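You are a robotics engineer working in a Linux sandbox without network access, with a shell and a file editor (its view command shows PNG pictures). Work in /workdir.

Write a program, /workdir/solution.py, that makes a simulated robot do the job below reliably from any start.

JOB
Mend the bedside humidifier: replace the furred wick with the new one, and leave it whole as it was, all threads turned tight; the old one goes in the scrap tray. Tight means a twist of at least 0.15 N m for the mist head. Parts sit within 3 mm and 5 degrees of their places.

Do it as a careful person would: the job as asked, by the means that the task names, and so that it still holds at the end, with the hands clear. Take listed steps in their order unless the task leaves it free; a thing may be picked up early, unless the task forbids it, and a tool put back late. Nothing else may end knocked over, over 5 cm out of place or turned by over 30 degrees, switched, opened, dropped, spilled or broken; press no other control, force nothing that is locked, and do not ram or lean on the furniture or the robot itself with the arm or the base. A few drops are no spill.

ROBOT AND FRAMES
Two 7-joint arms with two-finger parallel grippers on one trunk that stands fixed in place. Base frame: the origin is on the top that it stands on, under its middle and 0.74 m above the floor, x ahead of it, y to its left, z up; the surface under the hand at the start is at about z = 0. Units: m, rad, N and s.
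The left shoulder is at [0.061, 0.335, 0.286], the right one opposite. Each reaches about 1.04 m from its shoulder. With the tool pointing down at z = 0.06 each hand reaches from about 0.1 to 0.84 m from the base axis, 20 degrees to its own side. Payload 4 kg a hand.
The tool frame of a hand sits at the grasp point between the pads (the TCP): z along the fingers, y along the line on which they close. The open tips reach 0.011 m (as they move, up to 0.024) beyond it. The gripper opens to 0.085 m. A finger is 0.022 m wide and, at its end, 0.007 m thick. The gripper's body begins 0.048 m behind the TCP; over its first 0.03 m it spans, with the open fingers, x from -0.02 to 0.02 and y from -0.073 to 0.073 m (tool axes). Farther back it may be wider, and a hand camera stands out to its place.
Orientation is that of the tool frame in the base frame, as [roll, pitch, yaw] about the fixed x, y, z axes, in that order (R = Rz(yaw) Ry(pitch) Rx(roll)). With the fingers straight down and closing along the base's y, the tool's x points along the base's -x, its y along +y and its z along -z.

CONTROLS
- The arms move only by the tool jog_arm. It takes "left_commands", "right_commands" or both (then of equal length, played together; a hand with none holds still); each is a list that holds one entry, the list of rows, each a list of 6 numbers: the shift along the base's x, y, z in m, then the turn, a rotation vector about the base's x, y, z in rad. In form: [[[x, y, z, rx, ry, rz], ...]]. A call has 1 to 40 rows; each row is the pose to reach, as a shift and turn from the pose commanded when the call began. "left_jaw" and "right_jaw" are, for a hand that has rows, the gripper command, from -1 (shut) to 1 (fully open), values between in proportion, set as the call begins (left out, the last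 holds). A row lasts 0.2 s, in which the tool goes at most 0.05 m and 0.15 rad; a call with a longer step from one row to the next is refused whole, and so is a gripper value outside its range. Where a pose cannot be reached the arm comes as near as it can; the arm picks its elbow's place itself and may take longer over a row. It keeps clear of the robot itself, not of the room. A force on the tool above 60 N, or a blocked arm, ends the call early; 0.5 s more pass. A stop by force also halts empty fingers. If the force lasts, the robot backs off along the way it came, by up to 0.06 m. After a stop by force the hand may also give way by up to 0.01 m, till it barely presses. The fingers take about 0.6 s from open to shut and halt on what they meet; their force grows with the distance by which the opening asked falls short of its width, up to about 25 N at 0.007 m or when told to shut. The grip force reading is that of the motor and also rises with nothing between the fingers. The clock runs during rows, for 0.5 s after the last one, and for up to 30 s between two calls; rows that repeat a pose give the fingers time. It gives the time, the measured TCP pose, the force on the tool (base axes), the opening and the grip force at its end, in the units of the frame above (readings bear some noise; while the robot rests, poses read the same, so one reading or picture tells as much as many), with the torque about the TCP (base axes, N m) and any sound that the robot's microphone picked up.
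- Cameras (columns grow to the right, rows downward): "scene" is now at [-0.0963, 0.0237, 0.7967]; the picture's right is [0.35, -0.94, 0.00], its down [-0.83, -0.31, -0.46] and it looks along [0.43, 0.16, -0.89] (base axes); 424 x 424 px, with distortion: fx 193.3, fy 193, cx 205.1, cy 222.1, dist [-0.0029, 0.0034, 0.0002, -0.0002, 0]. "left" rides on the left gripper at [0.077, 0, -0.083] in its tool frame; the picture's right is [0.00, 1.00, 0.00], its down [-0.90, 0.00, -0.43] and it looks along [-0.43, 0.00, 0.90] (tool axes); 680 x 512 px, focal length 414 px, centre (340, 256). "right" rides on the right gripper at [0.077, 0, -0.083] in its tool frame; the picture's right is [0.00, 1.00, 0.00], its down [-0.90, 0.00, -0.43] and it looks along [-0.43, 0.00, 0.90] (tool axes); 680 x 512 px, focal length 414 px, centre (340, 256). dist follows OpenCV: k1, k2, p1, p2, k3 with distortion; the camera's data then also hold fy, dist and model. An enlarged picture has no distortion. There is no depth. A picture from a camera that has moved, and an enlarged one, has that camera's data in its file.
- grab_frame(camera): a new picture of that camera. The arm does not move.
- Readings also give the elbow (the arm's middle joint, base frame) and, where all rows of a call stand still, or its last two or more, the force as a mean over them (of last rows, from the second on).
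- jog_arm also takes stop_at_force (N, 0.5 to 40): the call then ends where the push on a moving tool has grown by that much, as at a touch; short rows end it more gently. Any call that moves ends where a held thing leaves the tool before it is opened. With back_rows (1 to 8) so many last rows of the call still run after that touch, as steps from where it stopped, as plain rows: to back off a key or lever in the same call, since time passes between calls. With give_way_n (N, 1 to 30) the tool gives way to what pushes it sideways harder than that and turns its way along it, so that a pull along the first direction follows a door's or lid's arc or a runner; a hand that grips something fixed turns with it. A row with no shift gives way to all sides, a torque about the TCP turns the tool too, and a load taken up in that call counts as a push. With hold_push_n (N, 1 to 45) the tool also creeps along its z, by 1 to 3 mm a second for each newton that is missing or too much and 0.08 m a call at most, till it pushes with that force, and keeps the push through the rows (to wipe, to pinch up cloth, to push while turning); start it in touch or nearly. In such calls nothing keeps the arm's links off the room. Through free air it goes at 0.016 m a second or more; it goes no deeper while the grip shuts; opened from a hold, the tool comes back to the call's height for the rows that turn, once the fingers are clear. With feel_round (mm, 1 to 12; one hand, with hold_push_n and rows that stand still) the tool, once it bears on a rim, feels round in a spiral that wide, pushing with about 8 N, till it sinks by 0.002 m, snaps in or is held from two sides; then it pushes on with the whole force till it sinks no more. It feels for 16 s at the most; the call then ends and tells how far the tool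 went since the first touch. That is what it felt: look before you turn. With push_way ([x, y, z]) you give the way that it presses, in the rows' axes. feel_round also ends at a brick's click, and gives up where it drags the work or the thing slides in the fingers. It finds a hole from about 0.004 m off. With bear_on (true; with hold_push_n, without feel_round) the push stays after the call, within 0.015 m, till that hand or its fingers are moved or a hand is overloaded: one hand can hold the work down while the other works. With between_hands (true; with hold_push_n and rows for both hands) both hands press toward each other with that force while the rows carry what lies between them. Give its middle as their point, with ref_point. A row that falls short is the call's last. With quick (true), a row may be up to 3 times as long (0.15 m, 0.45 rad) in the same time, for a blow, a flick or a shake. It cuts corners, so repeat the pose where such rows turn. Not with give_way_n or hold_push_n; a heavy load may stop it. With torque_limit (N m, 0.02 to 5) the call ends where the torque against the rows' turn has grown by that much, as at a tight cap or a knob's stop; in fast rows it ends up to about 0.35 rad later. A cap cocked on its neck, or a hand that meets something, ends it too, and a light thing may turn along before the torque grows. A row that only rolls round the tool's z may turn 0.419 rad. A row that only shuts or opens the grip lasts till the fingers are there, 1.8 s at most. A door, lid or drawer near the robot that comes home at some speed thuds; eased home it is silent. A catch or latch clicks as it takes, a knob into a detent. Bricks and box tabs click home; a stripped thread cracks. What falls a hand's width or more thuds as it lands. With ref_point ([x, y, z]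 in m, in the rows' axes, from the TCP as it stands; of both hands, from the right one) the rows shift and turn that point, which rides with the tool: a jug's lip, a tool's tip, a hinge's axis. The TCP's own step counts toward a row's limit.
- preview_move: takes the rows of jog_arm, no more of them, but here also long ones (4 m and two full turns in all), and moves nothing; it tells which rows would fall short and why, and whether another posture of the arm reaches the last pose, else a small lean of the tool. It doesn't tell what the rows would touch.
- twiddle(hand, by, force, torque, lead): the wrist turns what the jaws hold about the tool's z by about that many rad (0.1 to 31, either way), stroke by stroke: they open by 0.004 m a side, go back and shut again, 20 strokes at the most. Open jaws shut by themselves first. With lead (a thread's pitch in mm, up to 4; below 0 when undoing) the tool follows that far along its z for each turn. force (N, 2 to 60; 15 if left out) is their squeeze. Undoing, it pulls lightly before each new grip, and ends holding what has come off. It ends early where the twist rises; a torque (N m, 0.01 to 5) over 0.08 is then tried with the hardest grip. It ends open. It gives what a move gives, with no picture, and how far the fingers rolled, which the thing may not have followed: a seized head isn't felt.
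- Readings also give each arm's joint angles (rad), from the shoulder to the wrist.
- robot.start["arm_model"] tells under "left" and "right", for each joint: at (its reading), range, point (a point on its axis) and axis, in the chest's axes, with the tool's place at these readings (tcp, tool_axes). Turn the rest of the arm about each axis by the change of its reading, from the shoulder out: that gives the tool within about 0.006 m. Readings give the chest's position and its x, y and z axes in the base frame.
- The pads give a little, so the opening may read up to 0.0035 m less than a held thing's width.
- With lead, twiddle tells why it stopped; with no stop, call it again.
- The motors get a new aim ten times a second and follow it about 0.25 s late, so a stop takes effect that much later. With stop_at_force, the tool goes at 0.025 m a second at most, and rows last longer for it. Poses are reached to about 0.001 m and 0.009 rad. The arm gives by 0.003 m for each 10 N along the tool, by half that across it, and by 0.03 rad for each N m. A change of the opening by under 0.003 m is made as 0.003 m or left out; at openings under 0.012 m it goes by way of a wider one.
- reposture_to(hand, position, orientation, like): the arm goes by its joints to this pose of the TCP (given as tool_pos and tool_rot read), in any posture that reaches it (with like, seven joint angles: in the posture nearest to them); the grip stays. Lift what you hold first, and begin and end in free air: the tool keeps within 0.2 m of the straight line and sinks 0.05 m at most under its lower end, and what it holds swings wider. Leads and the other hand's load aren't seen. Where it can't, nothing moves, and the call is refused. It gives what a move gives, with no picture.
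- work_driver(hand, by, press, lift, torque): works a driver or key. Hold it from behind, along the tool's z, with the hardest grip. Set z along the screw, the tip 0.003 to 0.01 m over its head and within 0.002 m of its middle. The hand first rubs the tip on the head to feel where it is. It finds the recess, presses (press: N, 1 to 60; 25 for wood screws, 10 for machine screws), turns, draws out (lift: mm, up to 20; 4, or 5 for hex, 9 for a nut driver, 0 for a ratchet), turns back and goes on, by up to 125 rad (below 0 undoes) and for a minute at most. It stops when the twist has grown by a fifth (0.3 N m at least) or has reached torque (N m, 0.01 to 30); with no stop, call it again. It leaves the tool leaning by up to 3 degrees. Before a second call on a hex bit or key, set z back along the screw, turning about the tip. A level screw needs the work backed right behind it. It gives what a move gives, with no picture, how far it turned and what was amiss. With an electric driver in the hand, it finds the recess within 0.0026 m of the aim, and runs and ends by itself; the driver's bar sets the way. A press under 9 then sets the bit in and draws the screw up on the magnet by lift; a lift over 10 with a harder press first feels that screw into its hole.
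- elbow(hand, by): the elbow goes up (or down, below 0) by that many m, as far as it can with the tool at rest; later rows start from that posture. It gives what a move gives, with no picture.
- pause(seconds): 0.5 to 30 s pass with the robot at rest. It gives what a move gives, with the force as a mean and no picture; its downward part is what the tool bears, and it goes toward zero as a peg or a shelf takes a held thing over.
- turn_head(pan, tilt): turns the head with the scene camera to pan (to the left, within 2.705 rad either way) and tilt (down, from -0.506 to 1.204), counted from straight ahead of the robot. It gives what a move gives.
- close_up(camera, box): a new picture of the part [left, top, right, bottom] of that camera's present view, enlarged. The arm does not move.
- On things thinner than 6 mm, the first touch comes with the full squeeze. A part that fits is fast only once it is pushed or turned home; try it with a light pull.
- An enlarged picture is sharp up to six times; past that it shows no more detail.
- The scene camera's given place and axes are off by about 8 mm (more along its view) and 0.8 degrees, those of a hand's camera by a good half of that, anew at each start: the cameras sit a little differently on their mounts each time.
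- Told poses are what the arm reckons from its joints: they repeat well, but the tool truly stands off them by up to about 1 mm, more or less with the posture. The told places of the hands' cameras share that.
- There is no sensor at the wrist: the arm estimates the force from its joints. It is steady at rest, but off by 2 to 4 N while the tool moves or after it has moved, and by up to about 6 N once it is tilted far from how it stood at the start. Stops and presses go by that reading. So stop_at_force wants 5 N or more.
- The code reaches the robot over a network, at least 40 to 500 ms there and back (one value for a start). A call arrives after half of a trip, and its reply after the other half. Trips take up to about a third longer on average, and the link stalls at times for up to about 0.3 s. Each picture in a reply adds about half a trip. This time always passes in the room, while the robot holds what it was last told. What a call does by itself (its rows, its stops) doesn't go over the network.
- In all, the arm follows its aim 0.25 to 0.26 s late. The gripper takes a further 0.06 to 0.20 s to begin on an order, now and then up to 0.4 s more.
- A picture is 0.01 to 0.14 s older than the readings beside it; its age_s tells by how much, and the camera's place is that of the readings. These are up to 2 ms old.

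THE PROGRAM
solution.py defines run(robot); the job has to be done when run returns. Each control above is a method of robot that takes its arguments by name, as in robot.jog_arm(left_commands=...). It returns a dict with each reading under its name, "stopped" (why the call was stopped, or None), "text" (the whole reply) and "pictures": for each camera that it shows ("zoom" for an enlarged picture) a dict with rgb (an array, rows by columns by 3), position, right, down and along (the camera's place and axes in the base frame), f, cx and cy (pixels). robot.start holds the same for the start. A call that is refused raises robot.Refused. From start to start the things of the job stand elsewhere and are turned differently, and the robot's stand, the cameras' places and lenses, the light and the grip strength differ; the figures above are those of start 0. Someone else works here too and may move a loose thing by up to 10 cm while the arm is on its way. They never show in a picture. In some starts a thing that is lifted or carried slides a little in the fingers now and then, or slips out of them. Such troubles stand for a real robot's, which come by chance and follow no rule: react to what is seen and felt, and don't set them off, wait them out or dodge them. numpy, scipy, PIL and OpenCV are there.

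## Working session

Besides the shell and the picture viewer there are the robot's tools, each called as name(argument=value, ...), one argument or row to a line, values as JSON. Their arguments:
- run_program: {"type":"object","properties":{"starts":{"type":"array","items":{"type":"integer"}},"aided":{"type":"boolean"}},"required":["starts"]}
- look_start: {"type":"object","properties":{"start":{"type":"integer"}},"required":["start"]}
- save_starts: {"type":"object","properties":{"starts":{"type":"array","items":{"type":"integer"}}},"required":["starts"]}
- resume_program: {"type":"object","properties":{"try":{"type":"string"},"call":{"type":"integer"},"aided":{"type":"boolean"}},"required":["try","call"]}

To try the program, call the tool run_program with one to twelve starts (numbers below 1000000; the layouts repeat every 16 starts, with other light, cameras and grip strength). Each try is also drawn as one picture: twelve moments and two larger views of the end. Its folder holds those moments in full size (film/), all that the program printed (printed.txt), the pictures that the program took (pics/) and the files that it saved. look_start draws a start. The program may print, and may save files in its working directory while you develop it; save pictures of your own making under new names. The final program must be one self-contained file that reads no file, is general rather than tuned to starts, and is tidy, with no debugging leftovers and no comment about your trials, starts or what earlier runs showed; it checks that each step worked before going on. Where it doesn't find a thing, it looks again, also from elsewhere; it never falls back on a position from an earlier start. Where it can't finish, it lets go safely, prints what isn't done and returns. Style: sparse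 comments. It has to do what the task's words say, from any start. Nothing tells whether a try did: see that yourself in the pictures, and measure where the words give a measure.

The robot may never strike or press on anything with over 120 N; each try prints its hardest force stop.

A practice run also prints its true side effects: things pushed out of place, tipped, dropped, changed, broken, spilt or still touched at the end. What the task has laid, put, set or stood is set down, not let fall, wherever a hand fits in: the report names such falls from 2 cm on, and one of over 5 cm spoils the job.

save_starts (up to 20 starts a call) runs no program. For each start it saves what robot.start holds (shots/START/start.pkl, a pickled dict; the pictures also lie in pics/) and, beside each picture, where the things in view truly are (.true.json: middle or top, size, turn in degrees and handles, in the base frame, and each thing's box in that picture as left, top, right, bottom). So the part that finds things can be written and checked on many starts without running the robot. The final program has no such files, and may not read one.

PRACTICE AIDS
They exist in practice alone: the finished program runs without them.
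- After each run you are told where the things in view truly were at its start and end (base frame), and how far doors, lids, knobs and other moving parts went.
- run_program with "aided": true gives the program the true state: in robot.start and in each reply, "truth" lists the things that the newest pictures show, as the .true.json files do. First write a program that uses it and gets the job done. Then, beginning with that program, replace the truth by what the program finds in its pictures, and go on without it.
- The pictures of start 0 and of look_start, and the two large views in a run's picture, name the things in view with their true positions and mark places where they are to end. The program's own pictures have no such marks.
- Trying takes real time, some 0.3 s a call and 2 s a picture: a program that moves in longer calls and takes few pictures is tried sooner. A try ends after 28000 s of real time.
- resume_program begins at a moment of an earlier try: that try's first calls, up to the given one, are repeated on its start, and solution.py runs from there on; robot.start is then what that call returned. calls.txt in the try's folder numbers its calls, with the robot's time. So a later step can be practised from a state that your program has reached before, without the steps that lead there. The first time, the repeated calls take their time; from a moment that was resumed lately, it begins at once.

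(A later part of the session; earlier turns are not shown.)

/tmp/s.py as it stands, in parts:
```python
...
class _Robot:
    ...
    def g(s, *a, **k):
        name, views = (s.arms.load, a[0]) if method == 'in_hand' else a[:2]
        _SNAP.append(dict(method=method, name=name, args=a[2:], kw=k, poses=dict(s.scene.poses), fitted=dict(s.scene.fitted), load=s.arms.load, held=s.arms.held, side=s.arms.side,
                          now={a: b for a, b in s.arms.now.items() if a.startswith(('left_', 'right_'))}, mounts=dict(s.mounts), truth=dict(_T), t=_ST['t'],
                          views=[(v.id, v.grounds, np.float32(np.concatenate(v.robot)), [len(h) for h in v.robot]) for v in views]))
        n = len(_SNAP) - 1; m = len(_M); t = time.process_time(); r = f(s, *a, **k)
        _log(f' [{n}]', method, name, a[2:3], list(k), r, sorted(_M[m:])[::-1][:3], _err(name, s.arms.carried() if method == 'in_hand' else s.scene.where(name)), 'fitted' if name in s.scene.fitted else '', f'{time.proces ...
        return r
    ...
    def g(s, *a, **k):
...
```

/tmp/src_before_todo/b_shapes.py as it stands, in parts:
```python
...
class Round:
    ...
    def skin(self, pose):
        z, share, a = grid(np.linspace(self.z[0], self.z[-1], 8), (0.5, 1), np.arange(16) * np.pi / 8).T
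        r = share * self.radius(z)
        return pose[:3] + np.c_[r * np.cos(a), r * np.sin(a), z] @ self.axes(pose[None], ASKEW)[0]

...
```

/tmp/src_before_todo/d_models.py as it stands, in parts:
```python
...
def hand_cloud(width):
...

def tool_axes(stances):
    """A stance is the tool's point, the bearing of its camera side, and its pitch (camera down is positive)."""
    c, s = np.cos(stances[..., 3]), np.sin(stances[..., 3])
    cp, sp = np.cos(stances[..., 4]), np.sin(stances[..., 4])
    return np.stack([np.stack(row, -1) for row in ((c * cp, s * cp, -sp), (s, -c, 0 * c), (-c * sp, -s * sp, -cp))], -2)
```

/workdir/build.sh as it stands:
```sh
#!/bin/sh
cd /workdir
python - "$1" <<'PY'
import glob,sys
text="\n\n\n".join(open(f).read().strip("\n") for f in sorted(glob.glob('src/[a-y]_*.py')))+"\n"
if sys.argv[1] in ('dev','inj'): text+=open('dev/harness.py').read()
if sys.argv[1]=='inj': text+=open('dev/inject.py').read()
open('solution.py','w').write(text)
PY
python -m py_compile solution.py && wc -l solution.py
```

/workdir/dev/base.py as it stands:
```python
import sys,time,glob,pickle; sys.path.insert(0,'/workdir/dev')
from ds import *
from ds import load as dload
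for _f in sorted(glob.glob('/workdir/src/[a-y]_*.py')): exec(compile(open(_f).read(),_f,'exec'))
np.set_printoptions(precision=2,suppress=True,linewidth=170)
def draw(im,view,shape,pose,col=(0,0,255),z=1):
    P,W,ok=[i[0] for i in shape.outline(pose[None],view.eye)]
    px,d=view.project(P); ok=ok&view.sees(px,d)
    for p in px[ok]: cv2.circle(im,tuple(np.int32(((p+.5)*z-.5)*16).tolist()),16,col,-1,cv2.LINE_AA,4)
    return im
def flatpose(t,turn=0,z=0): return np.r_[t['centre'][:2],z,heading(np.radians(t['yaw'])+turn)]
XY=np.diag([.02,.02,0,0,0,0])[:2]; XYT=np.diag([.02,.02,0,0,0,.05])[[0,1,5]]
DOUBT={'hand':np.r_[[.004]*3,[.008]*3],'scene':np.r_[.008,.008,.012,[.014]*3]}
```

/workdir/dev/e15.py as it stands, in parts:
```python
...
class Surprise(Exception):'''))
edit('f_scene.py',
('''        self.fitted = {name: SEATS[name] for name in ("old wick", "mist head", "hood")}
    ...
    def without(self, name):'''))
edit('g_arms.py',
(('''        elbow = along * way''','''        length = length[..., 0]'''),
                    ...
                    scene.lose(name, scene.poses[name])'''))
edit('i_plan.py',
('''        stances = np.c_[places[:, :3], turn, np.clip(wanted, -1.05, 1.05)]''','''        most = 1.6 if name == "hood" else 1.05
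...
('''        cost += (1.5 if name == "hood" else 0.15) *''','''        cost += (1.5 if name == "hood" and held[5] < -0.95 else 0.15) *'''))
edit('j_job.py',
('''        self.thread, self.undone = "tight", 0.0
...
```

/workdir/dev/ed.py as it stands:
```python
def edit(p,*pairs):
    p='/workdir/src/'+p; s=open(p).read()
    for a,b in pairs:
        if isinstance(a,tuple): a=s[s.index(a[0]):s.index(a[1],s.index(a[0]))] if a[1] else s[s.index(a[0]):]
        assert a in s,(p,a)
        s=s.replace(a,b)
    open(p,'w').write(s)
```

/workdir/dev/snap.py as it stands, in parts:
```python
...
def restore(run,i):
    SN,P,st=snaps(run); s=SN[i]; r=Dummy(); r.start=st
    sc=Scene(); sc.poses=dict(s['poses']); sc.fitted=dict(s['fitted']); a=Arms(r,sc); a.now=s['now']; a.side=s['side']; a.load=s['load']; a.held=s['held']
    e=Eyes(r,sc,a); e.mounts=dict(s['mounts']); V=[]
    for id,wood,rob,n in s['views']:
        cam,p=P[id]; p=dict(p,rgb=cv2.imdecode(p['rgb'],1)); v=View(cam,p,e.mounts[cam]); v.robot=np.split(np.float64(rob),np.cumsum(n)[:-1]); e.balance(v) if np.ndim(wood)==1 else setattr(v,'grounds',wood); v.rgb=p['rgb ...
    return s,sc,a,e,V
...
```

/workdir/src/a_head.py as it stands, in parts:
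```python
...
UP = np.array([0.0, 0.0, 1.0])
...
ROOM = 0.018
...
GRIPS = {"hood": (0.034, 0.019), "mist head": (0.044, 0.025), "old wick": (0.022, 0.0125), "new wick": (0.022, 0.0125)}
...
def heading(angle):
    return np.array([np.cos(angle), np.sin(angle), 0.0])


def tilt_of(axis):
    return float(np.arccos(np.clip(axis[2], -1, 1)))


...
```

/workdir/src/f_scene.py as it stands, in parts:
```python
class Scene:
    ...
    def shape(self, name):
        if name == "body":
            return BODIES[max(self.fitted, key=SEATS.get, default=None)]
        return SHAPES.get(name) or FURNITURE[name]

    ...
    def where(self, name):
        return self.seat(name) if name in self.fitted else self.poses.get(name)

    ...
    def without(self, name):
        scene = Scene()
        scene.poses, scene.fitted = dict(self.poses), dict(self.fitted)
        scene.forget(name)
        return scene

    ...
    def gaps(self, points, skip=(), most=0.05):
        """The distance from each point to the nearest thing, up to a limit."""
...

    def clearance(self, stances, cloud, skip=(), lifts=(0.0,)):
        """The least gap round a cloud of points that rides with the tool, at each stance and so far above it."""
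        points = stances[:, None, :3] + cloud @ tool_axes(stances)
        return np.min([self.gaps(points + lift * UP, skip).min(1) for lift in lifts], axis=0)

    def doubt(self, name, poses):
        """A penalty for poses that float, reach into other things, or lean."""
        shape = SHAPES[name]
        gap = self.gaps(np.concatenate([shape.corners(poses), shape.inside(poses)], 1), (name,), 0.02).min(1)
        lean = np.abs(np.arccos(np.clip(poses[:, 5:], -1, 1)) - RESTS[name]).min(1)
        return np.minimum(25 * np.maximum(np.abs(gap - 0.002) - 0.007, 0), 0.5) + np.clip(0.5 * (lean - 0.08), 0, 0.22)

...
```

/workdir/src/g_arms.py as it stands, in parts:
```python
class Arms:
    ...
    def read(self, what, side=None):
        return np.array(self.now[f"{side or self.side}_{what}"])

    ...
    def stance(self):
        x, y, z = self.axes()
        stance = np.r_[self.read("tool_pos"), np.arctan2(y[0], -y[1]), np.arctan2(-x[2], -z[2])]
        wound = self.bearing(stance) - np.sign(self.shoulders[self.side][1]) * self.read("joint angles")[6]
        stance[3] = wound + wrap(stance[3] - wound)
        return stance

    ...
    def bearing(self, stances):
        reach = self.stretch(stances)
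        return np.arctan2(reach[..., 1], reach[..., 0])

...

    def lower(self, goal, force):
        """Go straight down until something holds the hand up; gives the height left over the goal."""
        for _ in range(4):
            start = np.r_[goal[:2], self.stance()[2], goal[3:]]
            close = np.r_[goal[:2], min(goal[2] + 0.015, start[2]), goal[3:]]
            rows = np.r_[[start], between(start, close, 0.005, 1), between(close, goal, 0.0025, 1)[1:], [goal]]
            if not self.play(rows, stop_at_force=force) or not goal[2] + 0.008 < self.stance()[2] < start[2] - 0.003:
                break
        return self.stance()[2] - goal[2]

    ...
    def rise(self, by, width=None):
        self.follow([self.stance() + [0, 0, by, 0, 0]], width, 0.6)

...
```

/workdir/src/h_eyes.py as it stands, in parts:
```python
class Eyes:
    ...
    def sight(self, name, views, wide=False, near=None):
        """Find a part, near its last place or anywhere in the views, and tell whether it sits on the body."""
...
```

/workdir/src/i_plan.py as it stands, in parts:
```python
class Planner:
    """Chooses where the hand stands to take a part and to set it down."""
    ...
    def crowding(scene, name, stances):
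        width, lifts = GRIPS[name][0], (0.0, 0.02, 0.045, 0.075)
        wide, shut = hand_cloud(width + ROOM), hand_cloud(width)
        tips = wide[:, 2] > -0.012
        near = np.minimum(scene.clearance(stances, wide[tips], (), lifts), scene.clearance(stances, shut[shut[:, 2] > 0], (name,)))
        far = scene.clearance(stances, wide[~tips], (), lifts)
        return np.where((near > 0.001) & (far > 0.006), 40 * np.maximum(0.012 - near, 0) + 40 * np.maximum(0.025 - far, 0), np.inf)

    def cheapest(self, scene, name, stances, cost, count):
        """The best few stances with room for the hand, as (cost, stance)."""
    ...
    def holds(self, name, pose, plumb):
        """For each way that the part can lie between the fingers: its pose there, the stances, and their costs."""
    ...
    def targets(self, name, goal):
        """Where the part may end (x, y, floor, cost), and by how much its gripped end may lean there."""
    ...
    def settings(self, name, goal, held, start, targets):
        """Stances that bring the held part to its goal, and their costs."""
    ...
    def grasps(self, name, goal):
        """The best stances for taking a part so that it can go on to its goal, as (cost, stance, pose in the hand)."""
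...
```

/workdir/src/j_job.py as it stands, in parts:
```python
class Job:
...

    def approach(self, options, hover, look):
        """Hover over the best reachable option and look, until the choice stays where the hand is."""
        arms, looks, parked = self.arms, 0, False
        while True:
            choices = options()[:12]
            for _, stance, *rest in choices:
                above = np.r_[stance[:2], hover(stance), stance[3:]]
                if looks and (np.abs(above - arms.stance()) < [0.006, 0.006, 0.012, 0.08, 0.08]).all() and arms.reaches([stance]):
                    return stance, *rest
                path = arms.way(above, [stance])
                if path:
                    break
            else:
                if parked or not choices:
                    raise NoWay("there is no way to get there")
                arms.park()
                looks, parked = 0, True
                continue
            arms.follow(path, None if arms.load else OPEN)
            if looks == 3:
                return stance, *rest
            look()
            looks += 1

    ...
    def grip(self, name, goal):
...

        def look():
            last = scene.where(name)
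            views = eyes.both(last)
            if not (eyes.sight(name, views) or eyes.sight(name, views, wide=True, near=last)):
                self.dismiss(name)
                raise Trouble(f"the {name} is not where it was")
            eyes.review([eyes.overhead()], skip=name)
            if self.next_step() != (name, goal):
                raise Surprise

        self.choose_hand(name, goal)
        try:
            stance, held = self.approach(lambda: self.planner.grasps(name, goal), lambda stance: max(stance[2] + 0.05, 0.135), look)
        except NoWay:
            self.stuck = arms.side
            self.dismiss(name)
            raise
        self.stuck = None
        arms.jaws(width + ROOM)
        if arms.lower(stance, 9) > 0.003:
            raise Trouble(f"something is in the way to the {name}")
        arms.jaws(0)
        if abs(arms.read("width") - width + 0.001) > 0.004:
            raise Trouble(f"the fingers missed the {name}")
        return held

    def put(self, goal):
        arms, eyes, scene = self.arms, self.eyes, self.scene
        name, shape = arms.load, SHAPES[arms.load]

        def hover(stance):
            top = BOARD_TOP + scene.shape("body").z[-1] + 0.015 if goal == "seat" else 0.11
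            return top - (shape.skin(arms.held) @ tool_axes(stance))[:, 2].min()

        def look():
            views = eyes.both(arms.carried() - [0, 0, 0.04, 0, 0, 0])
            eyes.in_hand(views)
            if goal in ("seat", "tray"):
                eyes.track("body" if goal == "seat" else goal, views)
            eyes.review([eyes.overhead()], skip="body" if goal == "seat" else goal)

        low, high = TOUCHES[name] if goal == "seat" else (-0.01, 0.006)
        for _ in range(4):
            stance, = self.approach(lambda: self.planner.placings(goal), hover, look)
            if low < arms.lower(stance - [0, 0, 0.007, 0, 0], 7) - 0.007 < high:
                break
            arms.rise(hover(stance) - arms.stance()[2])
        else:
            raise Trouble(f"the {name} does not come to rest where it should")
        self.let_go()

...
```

```bash
cd /workdir && grep -n "sight hood" runs/018_start19/log.txt runs/018_start23/log.txt | head; cat > dev/t21.py <<'E'
from snap import *
run,i=sys.argv[1],int(sys.argv[2])
s,sc,a,e,V=restore(run,i); e.sight('hood',V,wide=True); pl=Planner(sc,a); p0=sc.poses['hood'].copy(); print(p0, sc.poses['body'])
def show(name,goal):
    for side in ('left','right'):
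        a.side=side; t=time.time(); g=pl.grasps(name,goal)
        if not g: print('   ',side,'NONE'); continue
        c,st,held=g[0]; af=sc.without(name); c2,o=pl.cheapest(af,name,*pl.settings(name,goal,held,st,pl.targets(name,goal)),3)[0]; ax=tool_axes(o)
        print(f'    {side} {c:.2f} {np.round(st[:3]*1000)} {np.round(np.degrees(st[3:]))} -> {np.round(o[:3]*1000)} {np.round(np.degrees(o[3:]))} tilt {np.degrees(tilt_of(held[3:]@ax)):.0f} bearing {np.degrees(a.bearing(o)):.0f} {time.time()-t:.1f}s')
show('hood','aside')
for k in range(8):
    p=p0.copy(); p[3:]=np.sin(2.2)*heading(k*np.pi/4)+np.cos(2.2)*UP; sc.poses['hood']=p; print(k*45, sc.doubt('hood',p[None])); show('hood','aside')
E
python dev/t21.py 018_start19 $(grep "sight hood" runs/018_start19/log.txt | grep wide | head -1 | sed 's/.*\[\([0-9]*\)\] sight.*/\1/')
```

```text
runs/018_start19/log.txt:24:  60.7  [4] sight hood () [] True [0.78] err [-0.3 -0.2  0.2] tilt 0/0 fitted 0.2s
runs/018_start19/log.txt:42:  84.0  [6] sight hood () ['wide'] True [0.76, 0.64, 0.48] err [ 0.9 -3.3  0.8] tilt 126/127  1.6s
runs/018_start23/log.txt:23:  53.9  [4] sight hood () [] True [0.76] err [ 0.  -0.1  0. ] tilt 0/0 fitted 0.2s
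runs/018_start23/log.txt:42:  74.9  [6] sight hood () ['wide'] True [0.66, 0.63, 0.37] err [-1.  -1.2  0.8] tilt 126/127  1.6s
[ 0.43 -0.06  0.05  0.81 -0.01 -0.59] [0.26 0.08 0.01 0.   0.   1.  ]
    left NONE
    right NONE
0 [0.]
    left NONE
    right NONE
45 [0.]
    left NONE
    right NONE
90 [0.]
    left NONE
    right NONE
135 [0.]
    left NONE
    right NONE
180 [0.]
    left NONE
    right NONE
225 [0.]
    left NONE
    right NONE
270 [0.]
    left NONE
    right NONE
315 [0.]
    left NONE
    right NONE
```

```bash
cd /workdir && cat > dev/t22.py <<'E'
from snap import *
s,sc,a,e,V=restore('018_start19',6); e.sight('hood',V,wide=True); pl=Planner(sc,a); p0=sc.poses['hood'].copy(); print(p0)
name='hood'; a.side='right'; T=pl.targets(name,'aside'); af=sc.without(name)
for held,st,cost in pl.holds(name,p0,False):
    b=st[cost.argmin()]
    w=GRIPS[name][0]; wide, shut = hand_cloud(w + ROOM), hand_cloud(w); tips = wide[:, 2] > -0.012; L=(0.0, 0.02, 0.045, 0.075)
    S,C=pl.settings(name,'aside',held,b,T); ch=pl.cheapest(af,name,S,C,1)
    print(np.round(b[:3]*1000),np.round(np.degrees(b[3:])),round(cost.min(),2),np.round(held[:3]*1000),held[3:],'tips',np.round(1000*np.array([sc.clearance(b[None],wide[tips],(),L)[0],sc.clearance(b[None],shut[shut[:,2]>0],(name,))[0],sc.clearance(b[None],wide[~tips],(),L)[0]])),round(C.min(),2),ch and round(ch[0][0],2))
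E
python dev/t22.py
```

```text
[ 0.43 -0.06  0.05  0.81 -0.01 -0.59]
[459. -61.  39.] [-1. 30.] 0.72 [-34.  -0.   8.] [0.99 0.   0.11] tips [-5.  4. 10.] 5.73 6.01
[459. -61.  42.] [-1. 30.] 0.84 [-32.  -0.  11.] [0.99 0.   0.11] tips [-5.  7. 10.] 5.75 6.07
[459. -61.  45.] [-1. 30.] 0.96 [-31.  -0.  13.] [0.99 0.   0.11] tips [-5. 10. 10.] 5.77 6.15
[460. -61.  39.] [-1. 37.] 0.84 [-33.  -0.  13.] [ 1.    0.   -0.02] tips [-6.  4. 13.] 5.18 5.47
[460. -61.  42.] [-1. 37.] 0.96 [-31.  -0.  15.] [ 1.    0.   -0.02] tips [-6.  7. 13.] 5.19 5.54
[460. -61.  45.] [-1. 37.] 1.08 [-30.  -0.  17.] [ 1.    0.   -0.02] tips [-6. 10. 13.] 5.21 5.6
[462. -61.  37.] [-1. 45.] 1.35 [-34.   0.  17.] [ 0.99  0.   -0.15] tips [-5.  3. 15.] 4.58 4.95
[462. -61.  40.] [-1. 45.] 1.47 [-32.   0.  19.] [ 0.99  0.   -0.15] tips [-5.  6. 18.] 4.58 4.95
[462. -61.  43.] [-1. 45.] 1.59 [-30.   0.  21.] [ 0.99  0.   -0.15] tips [-5.  9. 18.] 4.59 4.94
[464. -61.  35.] [-1. 52.] 2.7 [-34.  -0.  22.] [ 0.96  0.   -0.28] tips [-4.  2. -2.] 4.12 4.37
[464. -61.  38.] [-1. 52.] 2.83 [-32.  -0.  24.] [ 0.96  0.   -0.28] tips [-4.  5.  1.] 4.15 4.38
[464. -61.  41.] [-1. 52.] 2.95 [-29.  -0.  26.] [ 0.96  0.   -0.28] tips [-4.  8.  4.] 4.17 4.38
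```

```bash
cd /workdir/dev && cat > e16.py <<'E'
from ed import edit
edit('d_models.py',
('''def tool_axes(stances):''','''def tool_axes(stances):'''))
s=open('/workdir/src/d_models.py').read().rstrip('\n')
open('/workdir/src/d_models.py','w').write(s+'''


def way_in(name, stances):
    """From where the hand comes down on a part, per unit of height; a fallen hood's skirt overhangs its chimney."""
    along = tool_axes(stances)[..., 2, :]
    return along / along[..., 2:] if name == "hood" else UP + 0 * along
''')
edit('f_scene.py',
(('''    def clearance(self''','''    def doubt(self'''),
'''    def clearance(self, stances, cloud, skip=(), shifts=(0.0,)):
        """The least gap round a cloud of points that rides with the tool, at each stance and so far from it."""
        points = cloud @ tool_axes(stances)
        return np.min([self.gaps(points + (stances[:, :3] + shift)[:, None], skip).min(1) for shift in shifts], axis=0)

'''))
edit('i_plan.py',
('''        width, lifts = GRIPS[name][0], (0.0, 0.02, 0.045, 0.075)
''','''        width, way = GRIPS[name][0], way_in(name, stances) if name in scene.poses else UP
        lifts = [lift * way for lift in (0.0, 0.02, 0.045, 0.075)]
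'''))
edit('g_arms.py',
(('''    def lower(self''','''            rows = np.r_[[start]'''),
'''    def lower(self, goal, force, way=UP):
        """Go down until something holds the hand up; gives the height left over the goal."""
        for _ in range(4):
            left = self.stance()[2] - goal[2]
            start, close = goal + np.outer((left, min(left, 0.015)), np.r_[way, 0, 0])
'''))
edit('j_job.py',
('''above = np.r_[stance[:2], hover(stance), stance[3:]]''','''above = hover(stance)'''),
('''        def look():
            last = scene.where(name)''','''        def hover(stance):
            return stance + np.r_[max(0.05, 0.135 - stance[2]) * way_in(name, stance), 0, 0]

        def look():
            last = scene.where(name)'''),
('''lambda stance: max(stance[2] + 0.05, 0.135), look)''','''hover, look)'''),
('''arms.lower(stance, 9) > 0.003''','''arms.lower(stance, 9, way_in(name, stance)) > 0.003'''),
('''            return top - (shape.skin(arms.held) @ tool_axes(stance))[:, 2].min()''',
'''            return np.r_[stance[:2], top - (shape.skin(arms.held) @ tool_axes(stance))[:, 2].min(), stance[3:]]'''),
('''arms.rise(hover(stance) - arms.stance()[2])''','''arms.rise(hover(stance)[2] - arms.stance()[2])'''))
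E
python e16.py && cd .. && python dev/t21.py 018_start19 6
```

```text
[ 0.43 -0.06  0.05  0.81 -0.01 -0.59] [0.26 0.08 0.01 0.   0.   1.  ]
    left 9.06 [460. -61.  42.] [-1. 37.] -> [349. 241.  83.] [ 14. -89.] tilt 0 bearing -94 0.3s
    right 6.94 [462. -61.  40.] [-1. 45.] -> [376. 205.  86.] [134. -81.] tilt 0 bearing 31 0.3s
0 [0.]
    left 8.93 [460. -60.  42.] [-0. 37.] -> [349. 241.  83.] [ 15. -89.] tilt 0 bearing -94 0.3s
    right 6.87 [462. -60.  40.] [ 0. 45.] -> [379. 175.  86.] [135. -81.] tilt 0 bearing 29 0.3s
45 [0.]
    left 5.67 [454. -32.  36.] [-135.  -60.] -> [396.  12.  90.] [30. 66.] tilt 0 bearing -17 2.4s
    right 7.31 [450. -36.  39.] [45. 37.] -> [375. 206.  84.] [135. -89.] tilt 0 bearing 31 0.3s
90 [0.]
    left 8.69 [426. -26.  42.] [90. 37.] -> [349. 241.  83.] [ 15. -89.] tilt 0 bearing -94 1.0s
    right 6.74 [426. -24.  40.] [90. 45.] -> [379. 175.  86.] [135. -81.] tilt 0 bearing 29 0.3s
135 [0.]
    left NONE
    right NONE
180 [0.]
    left 9.17 [390. -60.  40.] [-180.   45.] -> [359. 227.  86.] [-60. -81.] tilt 0 bearing 48 1.6s
    right 9.13 [392. -60.  42.] [180.  37.] -> [376. 205.  83.] [135. -89.] tilt 0 bearing 31 0.4s
225 [0.]
    left 6.45 [399. -87.  41.] [ 45. -52.] -> [399.  14.  86.] [30. 74.] tilt 0 bearing -16 2.3s
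    right NONE
270 [0.]
    left 9.69 [426. -94.  42.] [-90.  30.] -> [352. 242.  87.] [ 15. -92.] tilt 5 bearing -93 0.3s
    right 7.55 [426. -97.  40.] [-90.  45.] -> [379. 175.  86.] [135. -81.] tilt 0 bearing 29 0.9s
315 [0.]
    left 10.61 [450. -84.  42.] [-45.  30.] -> [352. 242.  87.] [ 15. -92.] tilt 5 bearing -93 0.2s
    right 6.68 [452. -86.  40.] [-45.  45.] -> [379. 175.  86.] [135. -81.] tilt 0 bearing 29 0.9s
```

```bash
cd /workdir && python dev/t12.py 0 2 5 2>&1 | tail -30; ./build.sh inj
```

```text
start 0
   hood      aside left 2.16 [345. 159. 164.] [-16.   0.] held [ 0.  0. 45.] 0.3s -> [457. 236.  96.] [-16.   0.]
   mist head aside left 1.84 [345. 159. 119.] [-31.   0.] held [ 0.  0. 14.] 0.2s -> [370.  42.  41.] [-46.   0.]
   old wick  tray left 3.60 [342. 154. 131.] [ 59. -30.] held [-22.  -0.  51.] 0.9s -> [432. 423.  57.] [59. 45.]
   new wick  seat left 1.46 [112.  74. 106.] [-31.   0.] held [ 0.  0. 53.] 0.7s -> [345. 159. 128.] [-31.   0.]
   mist head seat left 1.29 [370.  42.  41.] [-46.   0.] held [ 0.  0. 14.] 0.4s -> [345. 159. 119.] [-46.   0.]
   mist head None left 0.86 [345. 159. 119.] [-16.   0.] held [ 0.  0. 14.] 0.1s
   hood      seat left 0.59 [457. 236.  96.] [-16.   0.] held [ 0.  0. 45.] 0.3s -> [345. 159. 164.] [-16.   0.]
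start 2
   hood      aside left 2.13 [389. -75. 164.] [-35.   0.] held [ 0.  0. 45.] 0.3s -> [458.  64.  96.] [-35.   0.]
   mist head aside left 1.62 [389. -75. 119.] [-35.   0.] held [ 0.  0. 14.] 0.2s -> [ 459. -176.   41.] [-35.   0.]
   old wick  tray left 3.65 [383. -75. 131.] [ -5. -30.] held [-22.  -0.  51.] 8.8s -> [344. 151.  57.] [70. 45.]
   new wick  aside left 4.05 [ 104. -248.   26.] [ -1. -45.] held [28.  0. 49.] 2.8s -> [269. -83. 106.] [-106.   45.]
   mist head seat left 1.25 [ 459. -176.   41.] [-35.   0.] held [ 0.  0. 14.] 0.4s -> [389. -75. 119.] [-35.   0.]
   mist head None left 0.86 [389. -75. 119.] [-35.   0.] held [ 0.  0. 14.] 0.1s
   hood      seat left 0.63 [458.  64.  96.] [-35.   0.] held [ 0.  0. 45.] 0.3s -> [389. -75. 164.] [-35.   0.]
Traceback (most recent call last):
  File "/workdir/dev/t12.py", line 3, in <module>
    LOG=[]; r=Fake(n); sc=Scene(); arms=Arms(r,sc); ey=Eyes(r,sc,arms); T=r.D[-1]['truth']
              ~~~~^^^
  File "<string>", line 5, in __init__
  File "/workdir/dev/ds.py", line 3, in load
    D=pickle.load(open(f'/workdir/runs/{run}_start{s}/data.pkl','rb'))
                  ~~~~^^^^^^^^^^^^^^^^^^^^^^^^^^^^^^^^^^^^^^^^^^^^^^^
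FileNotFoundError: [Errno 2] No such file or directory: '/workdir/runs/012_start5/data.pkl'
1702 solution.py
```

run_program(
  starts=[16,17,19,20,23,25,26],
  aided=true,
)

```text
start 16: the program ran to its end; ended at 784 s after 340 calls; force stops 0; side effects: hm furred was dropped, not set down; picture: runs/020_start16/film.png
truly, at the start (base frame, m): humidifier body middle [0.338, 0.161, 0.056], turned -131.0 degrees; new wick middle [0.106, 0.075, 0.053], turned -115.0 degrees; humidifier hood middle [0.338, 0.161, 0.119], turned -131.0 degrees; mist head middle [0.338, 0.161, 0.105], turned -131.0 degrees; scrap tray inside top [0.399, 0.382, 0.014], turned -122.0 degrees; humidifier leaflet middle [0.618, 0.001, 0.133], turned -135.0 degrees; humidifier parts board middle [0.33, 0.196, 0.016], turned -122.0 degrees; scrap tray middle [0.399, 0.382, 0.023], turned -122.0 degrees
truly, at the end (base frame, m): humidifier body middle [0.338, 0.161, 0.056], turned -132.0 degrees; new wick middle [0.106, 0.075, 0.053], turned -115.0 degrees; humidifier hood middle [0.445, 0.23, 0.051], turned -133.0 degrees; mist head middle [0.364, 0.045, 0.027], turned 44.0 degrees; furred wick middle [0.374, 0.285, 0.035], turned 128.0 degrees; scrap tray inside top [0.399, 0.382, 0.014], turned -122.0 degrees; humidifier leaflet middle [0.618, 0.001, 0.133], turned -135.0 degrees; scrap tray middle [0.399, 0.382, 0.023], turned -122.0 degrees
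the hood slipped out; looking again
the old wick slipped out; looking again
there is no way to get there; looking again
the old wick is not where it was; looking again
the old wick is not where it was; looking again
the old wick is not where it was; looking again
the old wick is not where it was; looking again
the old wick is not where it was; looking again
the old wick is not where it was; looking again
the old wick is not where it was; looking again
le "solution.py", line 1631, in g
    if _ST['cpu'] > _MAXT: raise RuntimeError('too many troubles')
                           ^^^^^^^^^^^^^^^^^^^^^^^^^^^^^^^^^^^^^^^
RuntimeError: too many troubles

start 17: the program ran to its end; ended at 574 s after 218 calls; force stops 0; side effects: none; picture: runs/020_start17/film.png
truly, at the start (base frame, m): humidifier body middle [0.27, -0.085, 0.056], turned -90.0 degrees; new wick middle [0.307, -0.203, 0.053], turned -109.0 degrees; humidifier hood middle [0.27, -0.085, 0.119], turned -90.0 degrees; mist head middle [0.27, -0.085, 0.105], turned -90.0 degrees; scrap tray inside top [0.296, 0.147, 0.014], turned -93.0 degrees; scrap tray middle [0.296, 0.147, 0.023], turned -93.0 degrees; humidifier parts board middle [0.325, -0.05, 0.016], turned -93.0 degrees; humidifier leaflet middle [0.626, -0.248, 0.133], turned -85.0 degrees
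truly, at the end (base frame, m): humidifier body middle [0.271, -0.084, 0.056], turned -99.0 degrees; humidifier hood middle [0.272, -0.084, 0.119], turned -90.0 degrees; mist head middle [0.271, -0.084, 0.105], turned 139.0 degrees; furred wick middle [0.289, 0.145, 0.025], turned 16.0 degrees; scrap tray inside top [0.296, 0.147, 0.014], turned -93.0 degrees
the mist head slipped out; looking again
the fingers missed the old wick; looking again
the new wick slipped out; looking again
The wick is replaced, the mist head is tight and the hood is back on.

start 19: the program ran to its end; ended at 516 s after 270 calls; force stops 0; side effects: none; picture: runs/020_start19/film.png
truly, at the start (base frame, m): humidifier body middle [0.264, 0.084, 0.056], turned -133.0 degrees; new wick middle [0.265, -0.169, 0.053], turned -66.0 degrees; humidifier hood middle [0.264, 0.084, 0.119], turned -133.0 degrees; scrap tray inside top [0.244, 0.24, 0.014], turned -85.0 degrees; humidifier leaflet middle [0.595, -0.007, 0.133], turned -89.0 degrees; humidifier parts board middle [0.3, 0.049, 0.016], turned -85.0 degrees; scrap tray middle [0.244, 0.24, 0.023], turned -85.0 degrees
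truly, at the end (base frame, m): humidifier body middle [0.264, 0.084, 0.056], turned -133.0 degrees; new wick middle [0.265, -0.169, 0.053], turned -66.0 degrees; humidifier hood middle [0.425, -0.078, 0.048], turned -146.0 degrees; mist head middle [0.264, 0.084, 0.105], turned -133.0 degrees; scrap tray inside top [0.244, 0.24, 0.014], turned -85.0 degrees; humidifier leaflet middle [0.606, 0.002, 0.133], turned -87.0 degrees
the hood slipped out; looking again
there is no way to get there; looking again
there is no way to get there; looking again
the hood is not where it was; looking again
the hood is nowhere to be seen; looking again
the hood is nowhere to be seen; looking again
the hood is nowhere to be seen; looking again
the hood is nowhere to be seen; looking again
the hood is nowhere to be seen; looking again
the hood is nowhere to be seen; looking again
le "solution.py", line 1631, in g
    if _ST['cpu'] > _MAXT: raise RuntimeError('too many troubles')
                           ^^^^^^^^^^^^^^^^^^^^^^^^^^^^^^^^^^^^^^^
RuntimeError: too many troubles

start 20: the program ran to its end; ended at 591 s after 250 calls; force stops 0; side effects: none; picture: runs/020_start20/film.png
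truly, at the start (base frame, m): humidifier body middle [0.265, 0.038, 0.056], turned -105.0 degrees; new wick middle [0.301, -0.167, 0.053], turned -101.0 degrees; humidifier hood middle [0.265, 0.038, 0.119], turned -105.0 degrees; mist head middle [0.265, 0.038, 0.105], turned -105.0 degrees; scrap tray inside top [0.283, 0.202, 0.014], turned -93.0 degrees; humidifier leaflet middle [0.614, -0.063, 0.133], turned -94.0 degrees; scrap tray middle [0.283, 0.202, 0.023], turned -93.0 degrees; humidifier parts board middle [0.311, 0.005, 0.016], turned -93.0 degrees
truly, at the end (base frame, m): humidifier body middle [0.265, 0.038, 0.056], turned -111.0 degrees; new wick middle [0.265, 0.038, 0.075], turned -105.0 degrees; humidifier hood middle [0.265, 0.038, 0.119], turned -105.0 degrees; mist head middle [0.265, 0.038, 0.105], turned -74.0 degrees; furred wick middle [0.294, 0.2, 0.025], turned 177.0 degrees; scrap tray inside top [0.283, 0.202, 0.014], turned -93.0 degrees
the mist head slipped out; looking again
the fingers missed the new wick; looking again
the new wick slipped out; looking again
The wick is replaced, the mist head is tight and the hood is back on.

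start 23: the program ran to its end; ended at 418 s after 263 calls; force stops 0; side effects: none; picture: runs/020_start23/film.png
truly, at the start (base frame, m): humidifier body middle [0.324, 0.031, 0.056], turned -97.0 degrees; new wick middle [0.302, -0.162, 0.053], turned -7.0 degrees; humidifier hood middle [0.324, 0.031, 0.119], turned -97.0 degrees; scrap tray inside top [0.245, 0.227, 0.014], turned -80.0 degrees; humidifier leaflet middle [0.63, -0.095, 0.133], turned -89.0 degrees; scrap tray middle [0.245, 0.227, 0.023], turned -80.0 degrees; humidifier parts board middle [0.317, 0.041, 0.016], turned -80.0 degrees
truly, at the end (base frame, m): humidifier body middle [0.324, 0.031, 0.056], turned -97.0 degrees; new wick middle [0.302, -0.162, 0.053], turned -7.0 degrees; humidifier hood middle [0.453, 0.32, 0.038], turned -84.0 degrees; mist head middle [0.324, 0.031, 0.105], turned -97.0 degrees; scrap tray inside top [0.245, 0.227, 0.014], turned -80.0 degrees
the hood slipped out; looking again
the hood is not where it was; looking again
there is no way to get there; looking again
the hood slipped out; looking again
there is no way to get there; looking again
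there is no way to get there; looking again
the hood is nowhere to be seen; looking again
the hood is nowhere to be seen; looking again
the hood is nowhere to be seen; looking again
the hood is nowhere to be seen; looking again
le "solution.py", line 1631, in g
    if _ST['cpu'] > _MAXT: raise RuntimeError('too many troubles')
                           ^^^^^^^^^^^^^^^^^^^^^^^^^^^^^^^^^^^^^^^
RuntimeError: too many troubles

start 25: the program ran to its end; ended at 746 s after 248 calls; force stops 0; side effects: hm furred was dropped, not set down; picture: runs/020_start25/film.png
truly, at the start (base frame, m): humidifier body middle [0.386, -0.011, 0.056], turned -46.0 degrees; new wick middle [0.235, -0.166, 0.053], turned 150.0 degrees; humidifier hood middle [0.386, -0.011, 0.119], turned -46.0 degrees; mist head middle [0.386, -0.011, 0.105], turned -46.0 degrees; scrap tray inside top [0.302, 0.159, 0.014], turned -91.0 degrees; humidifier leaflet middle [0.636, -0.092, 0.133], turned -90.0 degrees; humidifier parts board middle [0.338, -0.036, 0.016], turned -91.0 degrees; scrap tray middle [0.302, 0.159, 0.023], turned -91.0 degrees
truly, at the end (base frame, m): humidifier body middle [0.376, -0.018, 0.056], turned 24.0 degrees; humidifier hood middle [0.376, -0.019, 0.119], turned -46.0 degrees; mist head middle [0.376, -0.018, 0.105], turned -163.0 degrees; furred wick middle [0.31, 0.181, 0.025], turned 136.0 degrees; scrap tray inside top [0.302, 0.159, 0.014], turned -91.0 degrees
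the hood slipped out; looking again
the old wick slipped out; looking again
the fingers missed the new wick; looking again
the mist head is not tight yet; looking again
The wick is replaced, the mist head is tight and the hood is back on.

start 26: the program ran to its end; ended at 572 s after 240 calls; force stops 0; side effects: hm furred was dropped, not set down; picture: runs/020_start26/film.png
truly, at the start (base frame, m): humidifier body middle [0.326, -0.048, 0.056], turned -142.0 degrees; new wick middle [0.222, -0.173, 0.053], turned 104.0 degrees; humidifier hood middle [0.326, -0.048, 0.119], turned -142.0 degrees; scrap tray inside top [0.311, 0.124, 0.014], turned -97.0 degrees; scrap tray middle [0.311, 0.124, 0.023], turned -97.0 degrees; humidifier leaflet middle [0.645, -0.062, 0.133], turned -92.0 degrees; humidifier parts board middle [0.329, -0.075, 0.016], turned -97.0 degrees
truly, at the end (base frame, m): humidifier body middle [0.327, -0.049, 0.056], turned -143.0 degrees; humidifier hood middle [0.327, -0.049, 0.119], turned -147.0 degrees; mist head middle [0.327, -0.049, 0.105], turned 59.0 degrees; furred wick middle [0.307, 0.141, 0.025], turned -26.0 degrees; scrap tray inside top [0.311, 0.124, 0.014], turned -97.0 degrees
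the old wick slipped out; looking again
the new wick slipped out; looking again
the mist head slipped out; looking again
the hood slipped out; looking again
The wick is replaced, the mist head is tight and the hood is back on.
```

```bash
cd /workdir && awk '$1>268 && $1<480' runs/020_start16/log.txt | grep -v "  #" | cut -c1-200 | head -60; echo; awk '$1>76 && $1<200' runs/020_start19/log.txt | cut -c1-220 | head -70
```

```text
 279.5  [16] track body () [] True [0.81] err [0.  0.2]  0.0s
 279.5 FIND old wick left
 279.5  [18] track body () [] True [0.81] err [-0.   0.2]  0.0s
 279.5  [17] sight old wick () ['wide'] True [0.81, 0.62, 0.43] err [ 11.7   9.1 -14. ] tilt 90/111  1.4s
 279.5 CARRY old wick tray left
 279.5  grasps old wick tray left 0  3.8s
 279.5  grasps old wick tray right 0  1.1s
 279.5  grasps old wick tray left 0  3.8s
 279.5 TROUBLE carry there is no way to get there
 279.5 BACK_OFF left
 279.5 SURVEY left
 279.5  [19] track body () [] True [0.81] err [0.  0.2]  0.0s
 279.5 FIND old wick left
 279.5  [21] track body () [] True [0.81] err [-0.   0.2]  0.0s
 279.5  [20] sight old wick () ['wide'] False [0.81, 0.63, 0.55] None  1.4s
 279.5  [23] track body () [] True [0.75] err [-0.8  0.1]  0.0s
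 279.5  [22] sight old wick () ['wide'] False [0.75, 0.4, 0.35] None  1.4s
 300.4  [25] track body () [] True [0.77] err [1.1 1.2]  0.1s
 300.4  [24] sight old wick () ['wide'] False [0.77, 0.26, 0.06] None  1.2s
 305.2  [27] track body () [] True [0.82] err [0.5 0.6]  0.1s
 305.2  [26] sight old wick () ['wide'] False [0.82, 0.69, 0.65] None  1.7s
 310.2  [29] track body () [] True [0.84] err [-0.4 -0.5]  0.1s
 310.2  [28] sight old wick () ['wide'] True [0.84, 0.64, 0.64] err [ -79.8 -149.1   87.3] tilt 38/111  1.5s
 310.2 CARRY old wick tray left
 310.2  grasps old wick tray left 6 2.38 az/pitch [75.5  0. ] held [-27.7  -0.   48.2] 1.1s
 310.2  grasps old wick tray right 6 2.97 az/pitch [75.5  0. ] held [-27.7  -0.   48.2] 1.0s
 317.6 CALIBRATE right
 343.2  grasps old wick tray right 6 2.79 az/pitch [75.5  0. ] held [-27.7  -0.   48.2] 1.0s
 347.3  [30] sight old wick () [] False [-0.43, -0.62] err [ -79.8 -149.1   87.3] tilt 38/111  0.4s
 347.3  [32] track body () [] True [0.7] err [-0.3  0.1]  0.1s
 347.3  [31] sight old wick () ['wide', 'near'] True [0.7, 0.52, 0.22] err [-17.2 -29.6  17.2] tilt 7/111  2.3s
 347.3  grasps old wick tray right 35 3.57 az/pitch [-37.   44.7] held [33.3 -4.7 42.6] 3.9s
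 362.2  [33] sight old wick () [] False [-0.03, -0.09] err [-17.2 -29.6  17.2] tilt 7/111  0.5s
 362.2  [35] track body () [] True [0.74] err [ 0.1 -0.3]  0.1s
 362.2  [34] sight old wick () ['wide', 'near'] False [0.74, 0.63, 0.38] err [-17.2 -29.6  17.2] tilt 7/111  2.4s
 362.2 TROUBLE carry the old wick is not where it was
 362.2 BACK_OFF right
 367.2 SURVEY right
 375.2  [36] track body () [] True [0.81] err [0.  0.2]  0.0s
 375.2 FIND old wick right
 375.2  [38] track body () [] True [0.81] err [0.  0.2]  0.0s
 375.2  [37] sight old wick () ['wide'] False [0.81, 0.64, 0.43] None  1.5s
 375.2  [40] track body () [] True [0.75] err [-0.8  0. ]  0.0s
 375.2  [39] sight old wick () ['wide'] False [0.75, 0.43, 0.33] None  1.3s
 382.4  [42] track body () [] False [0.0, 0.0] err [-0.8  0. ]  0.2s
 382.4  [41] sight old wick () ['wide'] False [0.07, 0.0, 0.0] None  0.9s
 386.9  [44] track body () [] False [0.02, 0.0] err [-0.8  0. ]  0.2s
 386.9  [43] sight old wick () ['wide'] False [0.02, 0.0, -0.03] None  0.9s
 390.8  [46] track body () [] True [0.74] err [-0.6  0.2]  0.1s
 390.8  [45] sight old wick () ['wide'] False [0.74, 0.09, 0.09] None  1.7s
 397.8  [48] track body () [] False [0.05, 0.0] err [-0.6  0.2]  0.2s
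 397.8  [47] sight old wick () ['wide'] False [0.33, 0.28, 0.27] None  1.5s
 403.1  [50] track body () [] False [0.39, 0.39] err [-0.6  0.2]  0.2s
 403.1  [49] sight old wick () ['wide'] False [0.39, 0.39, 0.11] None  1.4s
 408.3  [52] track body () [] True [0.54] err [-1.4  0.1]  0.1s
 408.3  [51] sight old wick () ['wide'] True [0.63, 0.63, 0.61] err [-274.7 -282.6    8. ] tilt 0/111  1.7s
 408.3 CARRY old wick tray right
 408.3  grasps old wick tray right 24 3.24 az/pitch [-10.5  52.1] held [35.5  0.  40.4] 2.6s
 408.3  grasps old wick tray right 24 3.24 az/pitch [-10.5  52.1] held [35.5  0.  40.4] 2.7s
 420.9  [53] sight old wick () [] False [-0.42] err [-274.7 -282.6    8. ] tilt 0/111  0.3s

  77.2   #37 jog_ r 3 {right_jaw: 0.27} [383.8   5.7 225.8] F [ 0.4 -0.2 -0.4] Tz 0.0 w 0.0543 g 0.1   
  79.1   #38 jog_ r 5 {right_jaw: -1.0} [384.1   5.5 225.7] F [0.5 0.  0.6] Tz -0.14 w 0.0 g 17.1   
  79.1 TROUBLE put the hood slipped out
  79.1 TROUBLE carry the hood slipped out
  79.1 BACK_OFF right
  79.1 SURVEY right
  86.1   #40 jog_ r 29 {right_jaw: 1.0} [ 299.9 -560.2  399.7] F [ 0.1  1.5 -1.1] Tz 0.34 w 0.0848 g 0.0   
  86.1  [5] track body () [] True [0.75] err [-0.1 -0.3]  0.0s
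  86.1 FIND hood right
  86.1  [6] sight hood () ['wide'] True [0.76, 0.56, 0.51] err [1.  3.2 0.8] tilt 126/127  1.6s
  86.1 CARRY hood aside right
  86.1  grasps hood aside right 6 6.53 az/pitch [-12.5  44.7] held [-32.    0.   19.3] 0.3s
  86.1  grasps hood aside left 1 9.56 az/pitch [-12.5  29.8] held [-30.9  -0.   13.5] 0.2s
  86.1  grasps hood aside right 6 6.53 az/pitch [-12.5  44.7] held [-32.    0.   19.3] 0.3s
  86.1   preview right hand would fall short: row 4, 5, 6, 7, 8, 9 (row 4: joint 6 at its end (1 is at the shoulder); short by 0.023 m and 0.052 rad; another posture of the arm 
  86.1   preview right hand would fall short: row 8, 9, 10, 11 (row 8: joint 6 at its end (1 is at the shoulder); short by 0.011 m and 0.07 rad; another posture of the arm reach
  86.1   preview right hand would fall short: row 4, 5, 6, 7, 8, 9 (row 4: joint 6 at its end (1 is at the shoulder); short by 0.029 m and 0.052 rad; another posture of the arm 
  86.1   preview right hand would fall short: row 8, 9, 10, 11 (row 8: joint 6 at its end (1 is at the shoulder); short by 0.01 m and 0.07 rad; another posture of the arm reache
  86.1   preview right hand would fall short: row 4, 5, 6, 7, 8, 9 (row 4: joint 6 at its end (1 is at the shoulder); short by 0.033 m and 0.07 rad; another posture of the arm r
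  86.1   preview right hand would fall short: row 8, 9, 10, 11 (row 8: joint 6 at its end (1 is at the shoulder); short by 0.011 m and 0.07 rad; another posture of the arm reach
  86.1   preview right hand would fall short: row 5, 6, 7, 8 (row 5: joint 6 at its end (1 is at the shoulder); short by 0.065 m and 0.122 rad; another posture of the arm reache
  86.1   preview right hand would fall short: row 9, 10 (row 9: joint 6 at its end (1 is at the shoulder); short by 0.039 m and 0.279 rad; another posture of the arm reaches the
  86.1   preview right hand would fall short: row 5, 6, 7, 8 (row 5: joint 6 at its end (1 is at the shoulder); short by 0.064 m and 0.105 rad; another posture of the arm reache
  86.1   preview right hand would fall short: row 9, 10 (row 9: joint 6 at its end (1 is at the shoulder); short by 0.035 m and 0.244 rad; another posture of the arm reaches the
  86.1   preview right hand would fall short: row 5, 6, 7, 8 (row 5: joint 6 at its end (1 is at the shoulder); short by 0.062 m and 0.105 rad; another posture of the arm reache
  86.1   preview right hand would fall short: row 9, 10 (row 9: joint 6 at its end (1 is at the shoulder); short by 0.037 m and 0.279 rad; another posture of the arm reaches the
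  86.1  grasps hood aside right 6 6.53 az/pitch [-12.5  44.7] held [-32.    0.   19.3] 0.3s
  86.1   preview right hand would fall short: row 4, 5, 6, 7, 8, 9 (row 4: joint 6 at its end (1 is at the shoulder); short by 0.023 m and 0.052 rad; another posture of the arm 
  86.1   preview right hand would fall short: row 8, 9, 10, 11 (row 8: joint 6 at its end (1 is at the shoulder); short by 0.011 m and 0.07 rad; another posture of the arm reach
  86.1   preview right hand would fall short: row 4, 5, 6, 7, 8, 9 (row 4: joint 6 at its end (1 is at the shoulder); short by 0.029 m and 0.052 rad; another posture of the arm 
  86.1   preview right hand would fall short: row 8, 9, 10, 11 (row 8: joint 6 at its end (1 is at the shoulder); short by 0.01 m and 0.07 rad; another posture of the arm reache
  86.1   preview right hand would fall short: row 4, 5, 6, 7, 8, 9 (row 4: joint 6 at its end (1 is at the shoulder); short by 0.033 m and 0.07 rad; another posture of the arm r
  86.1   preview right hand would fall short: row 8, 9, 10, 11 (row 8: joint 6 at its end (1 is at the shoulder); short by 0.011 m and 0.07 rad; another posture of the arm reach
  86.1   preview right hand would fall short: row 5, 6, 7, 8 (row 5: joint 6 at its end (1 is at the shoulder); short by 0.065 m and 0.122 rad; another posture of the arm reache
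  86.1   preview right hand would fall short: row 9, 10 (row 9: joint 6 at its end (1 is at the shoulder); short by 0.039 m and 0.279 rad; another posture of the arm reaches the
  86.1   preview right hand would fall short: row 5, 6, 7, 8 (row 5: joint 6 at its end (1 is at the shoulder); short by 0.064 m and 0.105 rad; another posture of the arm reache
  86.1   preview right hand would fall short: row 9, 10 (row 9: joint 6 at its end (1 is at the shoulder); short by 0.035 m and 0.244 rad; another posture of the arm reaches the
  86.1   preview right hand would fall short: row 5, 6, 7, 8 (row 5: joint 6 at its end (1 is at the shoulder); short by 0.062 m and 0.105 rad; another posture of the arm reache
  86.1   preview right hand would fall short: row 9, 10 (row 9: joint 6 at its end (1 is at the shoulder); short by 0.037 m and 0.279 rad; another posture of the arm reaches the
  86.1 TROUBLE carry there is no way to get there
  86.1 BACK_OFF right
  86.1 SURVEY right
  86.1  [7] track body () [] True [0.76] err [-0.1 -0.3]  0.0s
  86.1 FIND hood right
  86.1  [8] sight hood () ['wide'] True [0.76, 0.57, 0.54] err [129.1 -53.7  -9.2] tilt 126/127  1.8s
  86.1 CARRY hood aside right
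  86.1  grasps hood aside right 3 8.87 az/pitch [18.7 29.8] held [-33.9   0.    8.3] 0.2s
  86.1  grasps hood aside left 0  0.1s
  86.1  grasps hood aside right 3 8.87 az/pitch [18.7 29.8] held [-33.9   0.    8.3] 0.2s
  86.1   preview right hand would fall short: row 4, 5, 6, 7, 8, 9, 10 (row 4: joint 6 at its end (1 is at the shoulder); short by 0.039 m and 0.087 rad; another posture of the 
  86.1   preview right hand would fall short: row 8, 9, 10, 11, 12 (row 8: joint 6 at its end (1 is at the shoulder); short by 0.015 m and 0.035 rad; another posture of the arm 
  86.1   preview right hand would fall short: row 4, 5, 6, 7, 8, 9, 10 (row 4: joint 6 at its end (1 is at the shoulder); short by 0.038 m and 0.087 rad; another posture of the 
  86.1   preview right hand would fall short: row 8, 9, 10, 11, 12 (row 8: joint 6 at its end (1 is at the shoulder); short by 0.015 m and 0.035 rad; another posture of the arm 
  86.1   preview right hand would fall short: row 4, 5, 6, 7, 8, 9, 10 (row 4: joint 6 at its end (1 is at the shoulder); short by 0.037 m and 0.087 rad; another posture of the 
  86.1   preview right hand would fall short: row 8, 9, 10, 11, 12 (row 8: joint 6 at its end (1 is at the shoulder); short by 0.014 m and 0.035 rad; another posture of the arm 
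  86.1  grasps hood aside right 3 8.87 az/pitch [18.7 29.8] held [-33.9   0.    8.3] 0.2s
  86.1   preview right hand would fall short: row 4, 5, 6, 7, 8, 9, 10 (row 4: joint 6 at its end (1 is at the shoulder); short by 0.039 m and 0.087 rad; another posture of the 
  86.1   preview right hand would fall short: row 8, 9, 10, 11, 12 (row 8: joint 6 at its end (1 is at the shoulder); short by 0.015 m and 0.035 rad; another posture of the arm 
  86.1   preview right hand would fall short: row 4, 5, 6, 7, 8, 9, 10 (row 4: joint 6 at its end (1 is at the shoulder); short by 0.038 m and 0.087 rad; another posture of the 
  86.1   preview right hand would fall short: row 8, 9, 10, 11, 12 (row 8: joint 6 at its end (1 is at the shoulder); short by 0.015 m and 0.035 rad; another posture of the arm 
  86.1   preview right hand would fall short: row 4, 5, 6, 7, 8, 9, 10 (row 4: joint 6 at its end (1 is at the shoulder); short by 0.037 m and 0.087 rad; another posture of the 
  86.1   preview right hand would fall short: row 8, 9, 10, 11, 12 (row 8: joint 6 at its end (1 is at the shoulder); short by 0.014 m and 0.035 rad; another posture of the arm 
  86.1 TROUBLE carry there is no way to get there
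  86.1 BACK_OFF right
  86.1 SURVEY right
  86.1  [9] track body () [] True [0.76] err [-0.1 -0.3]  0.0s
  86.1 FIND hood right
  86.1  [10] sight hood () ['wide'] True [0.8, 0.64, 0.56] err [-3.1 -3.3  0.8] tilt 126/127  1.8s
  86.1 CARRY hood aside right
  86.1  grasps hood aside right 6 6.49 az/pitch [-36.5  44.7] held [-32.    0.   19.3] 0.3s
```

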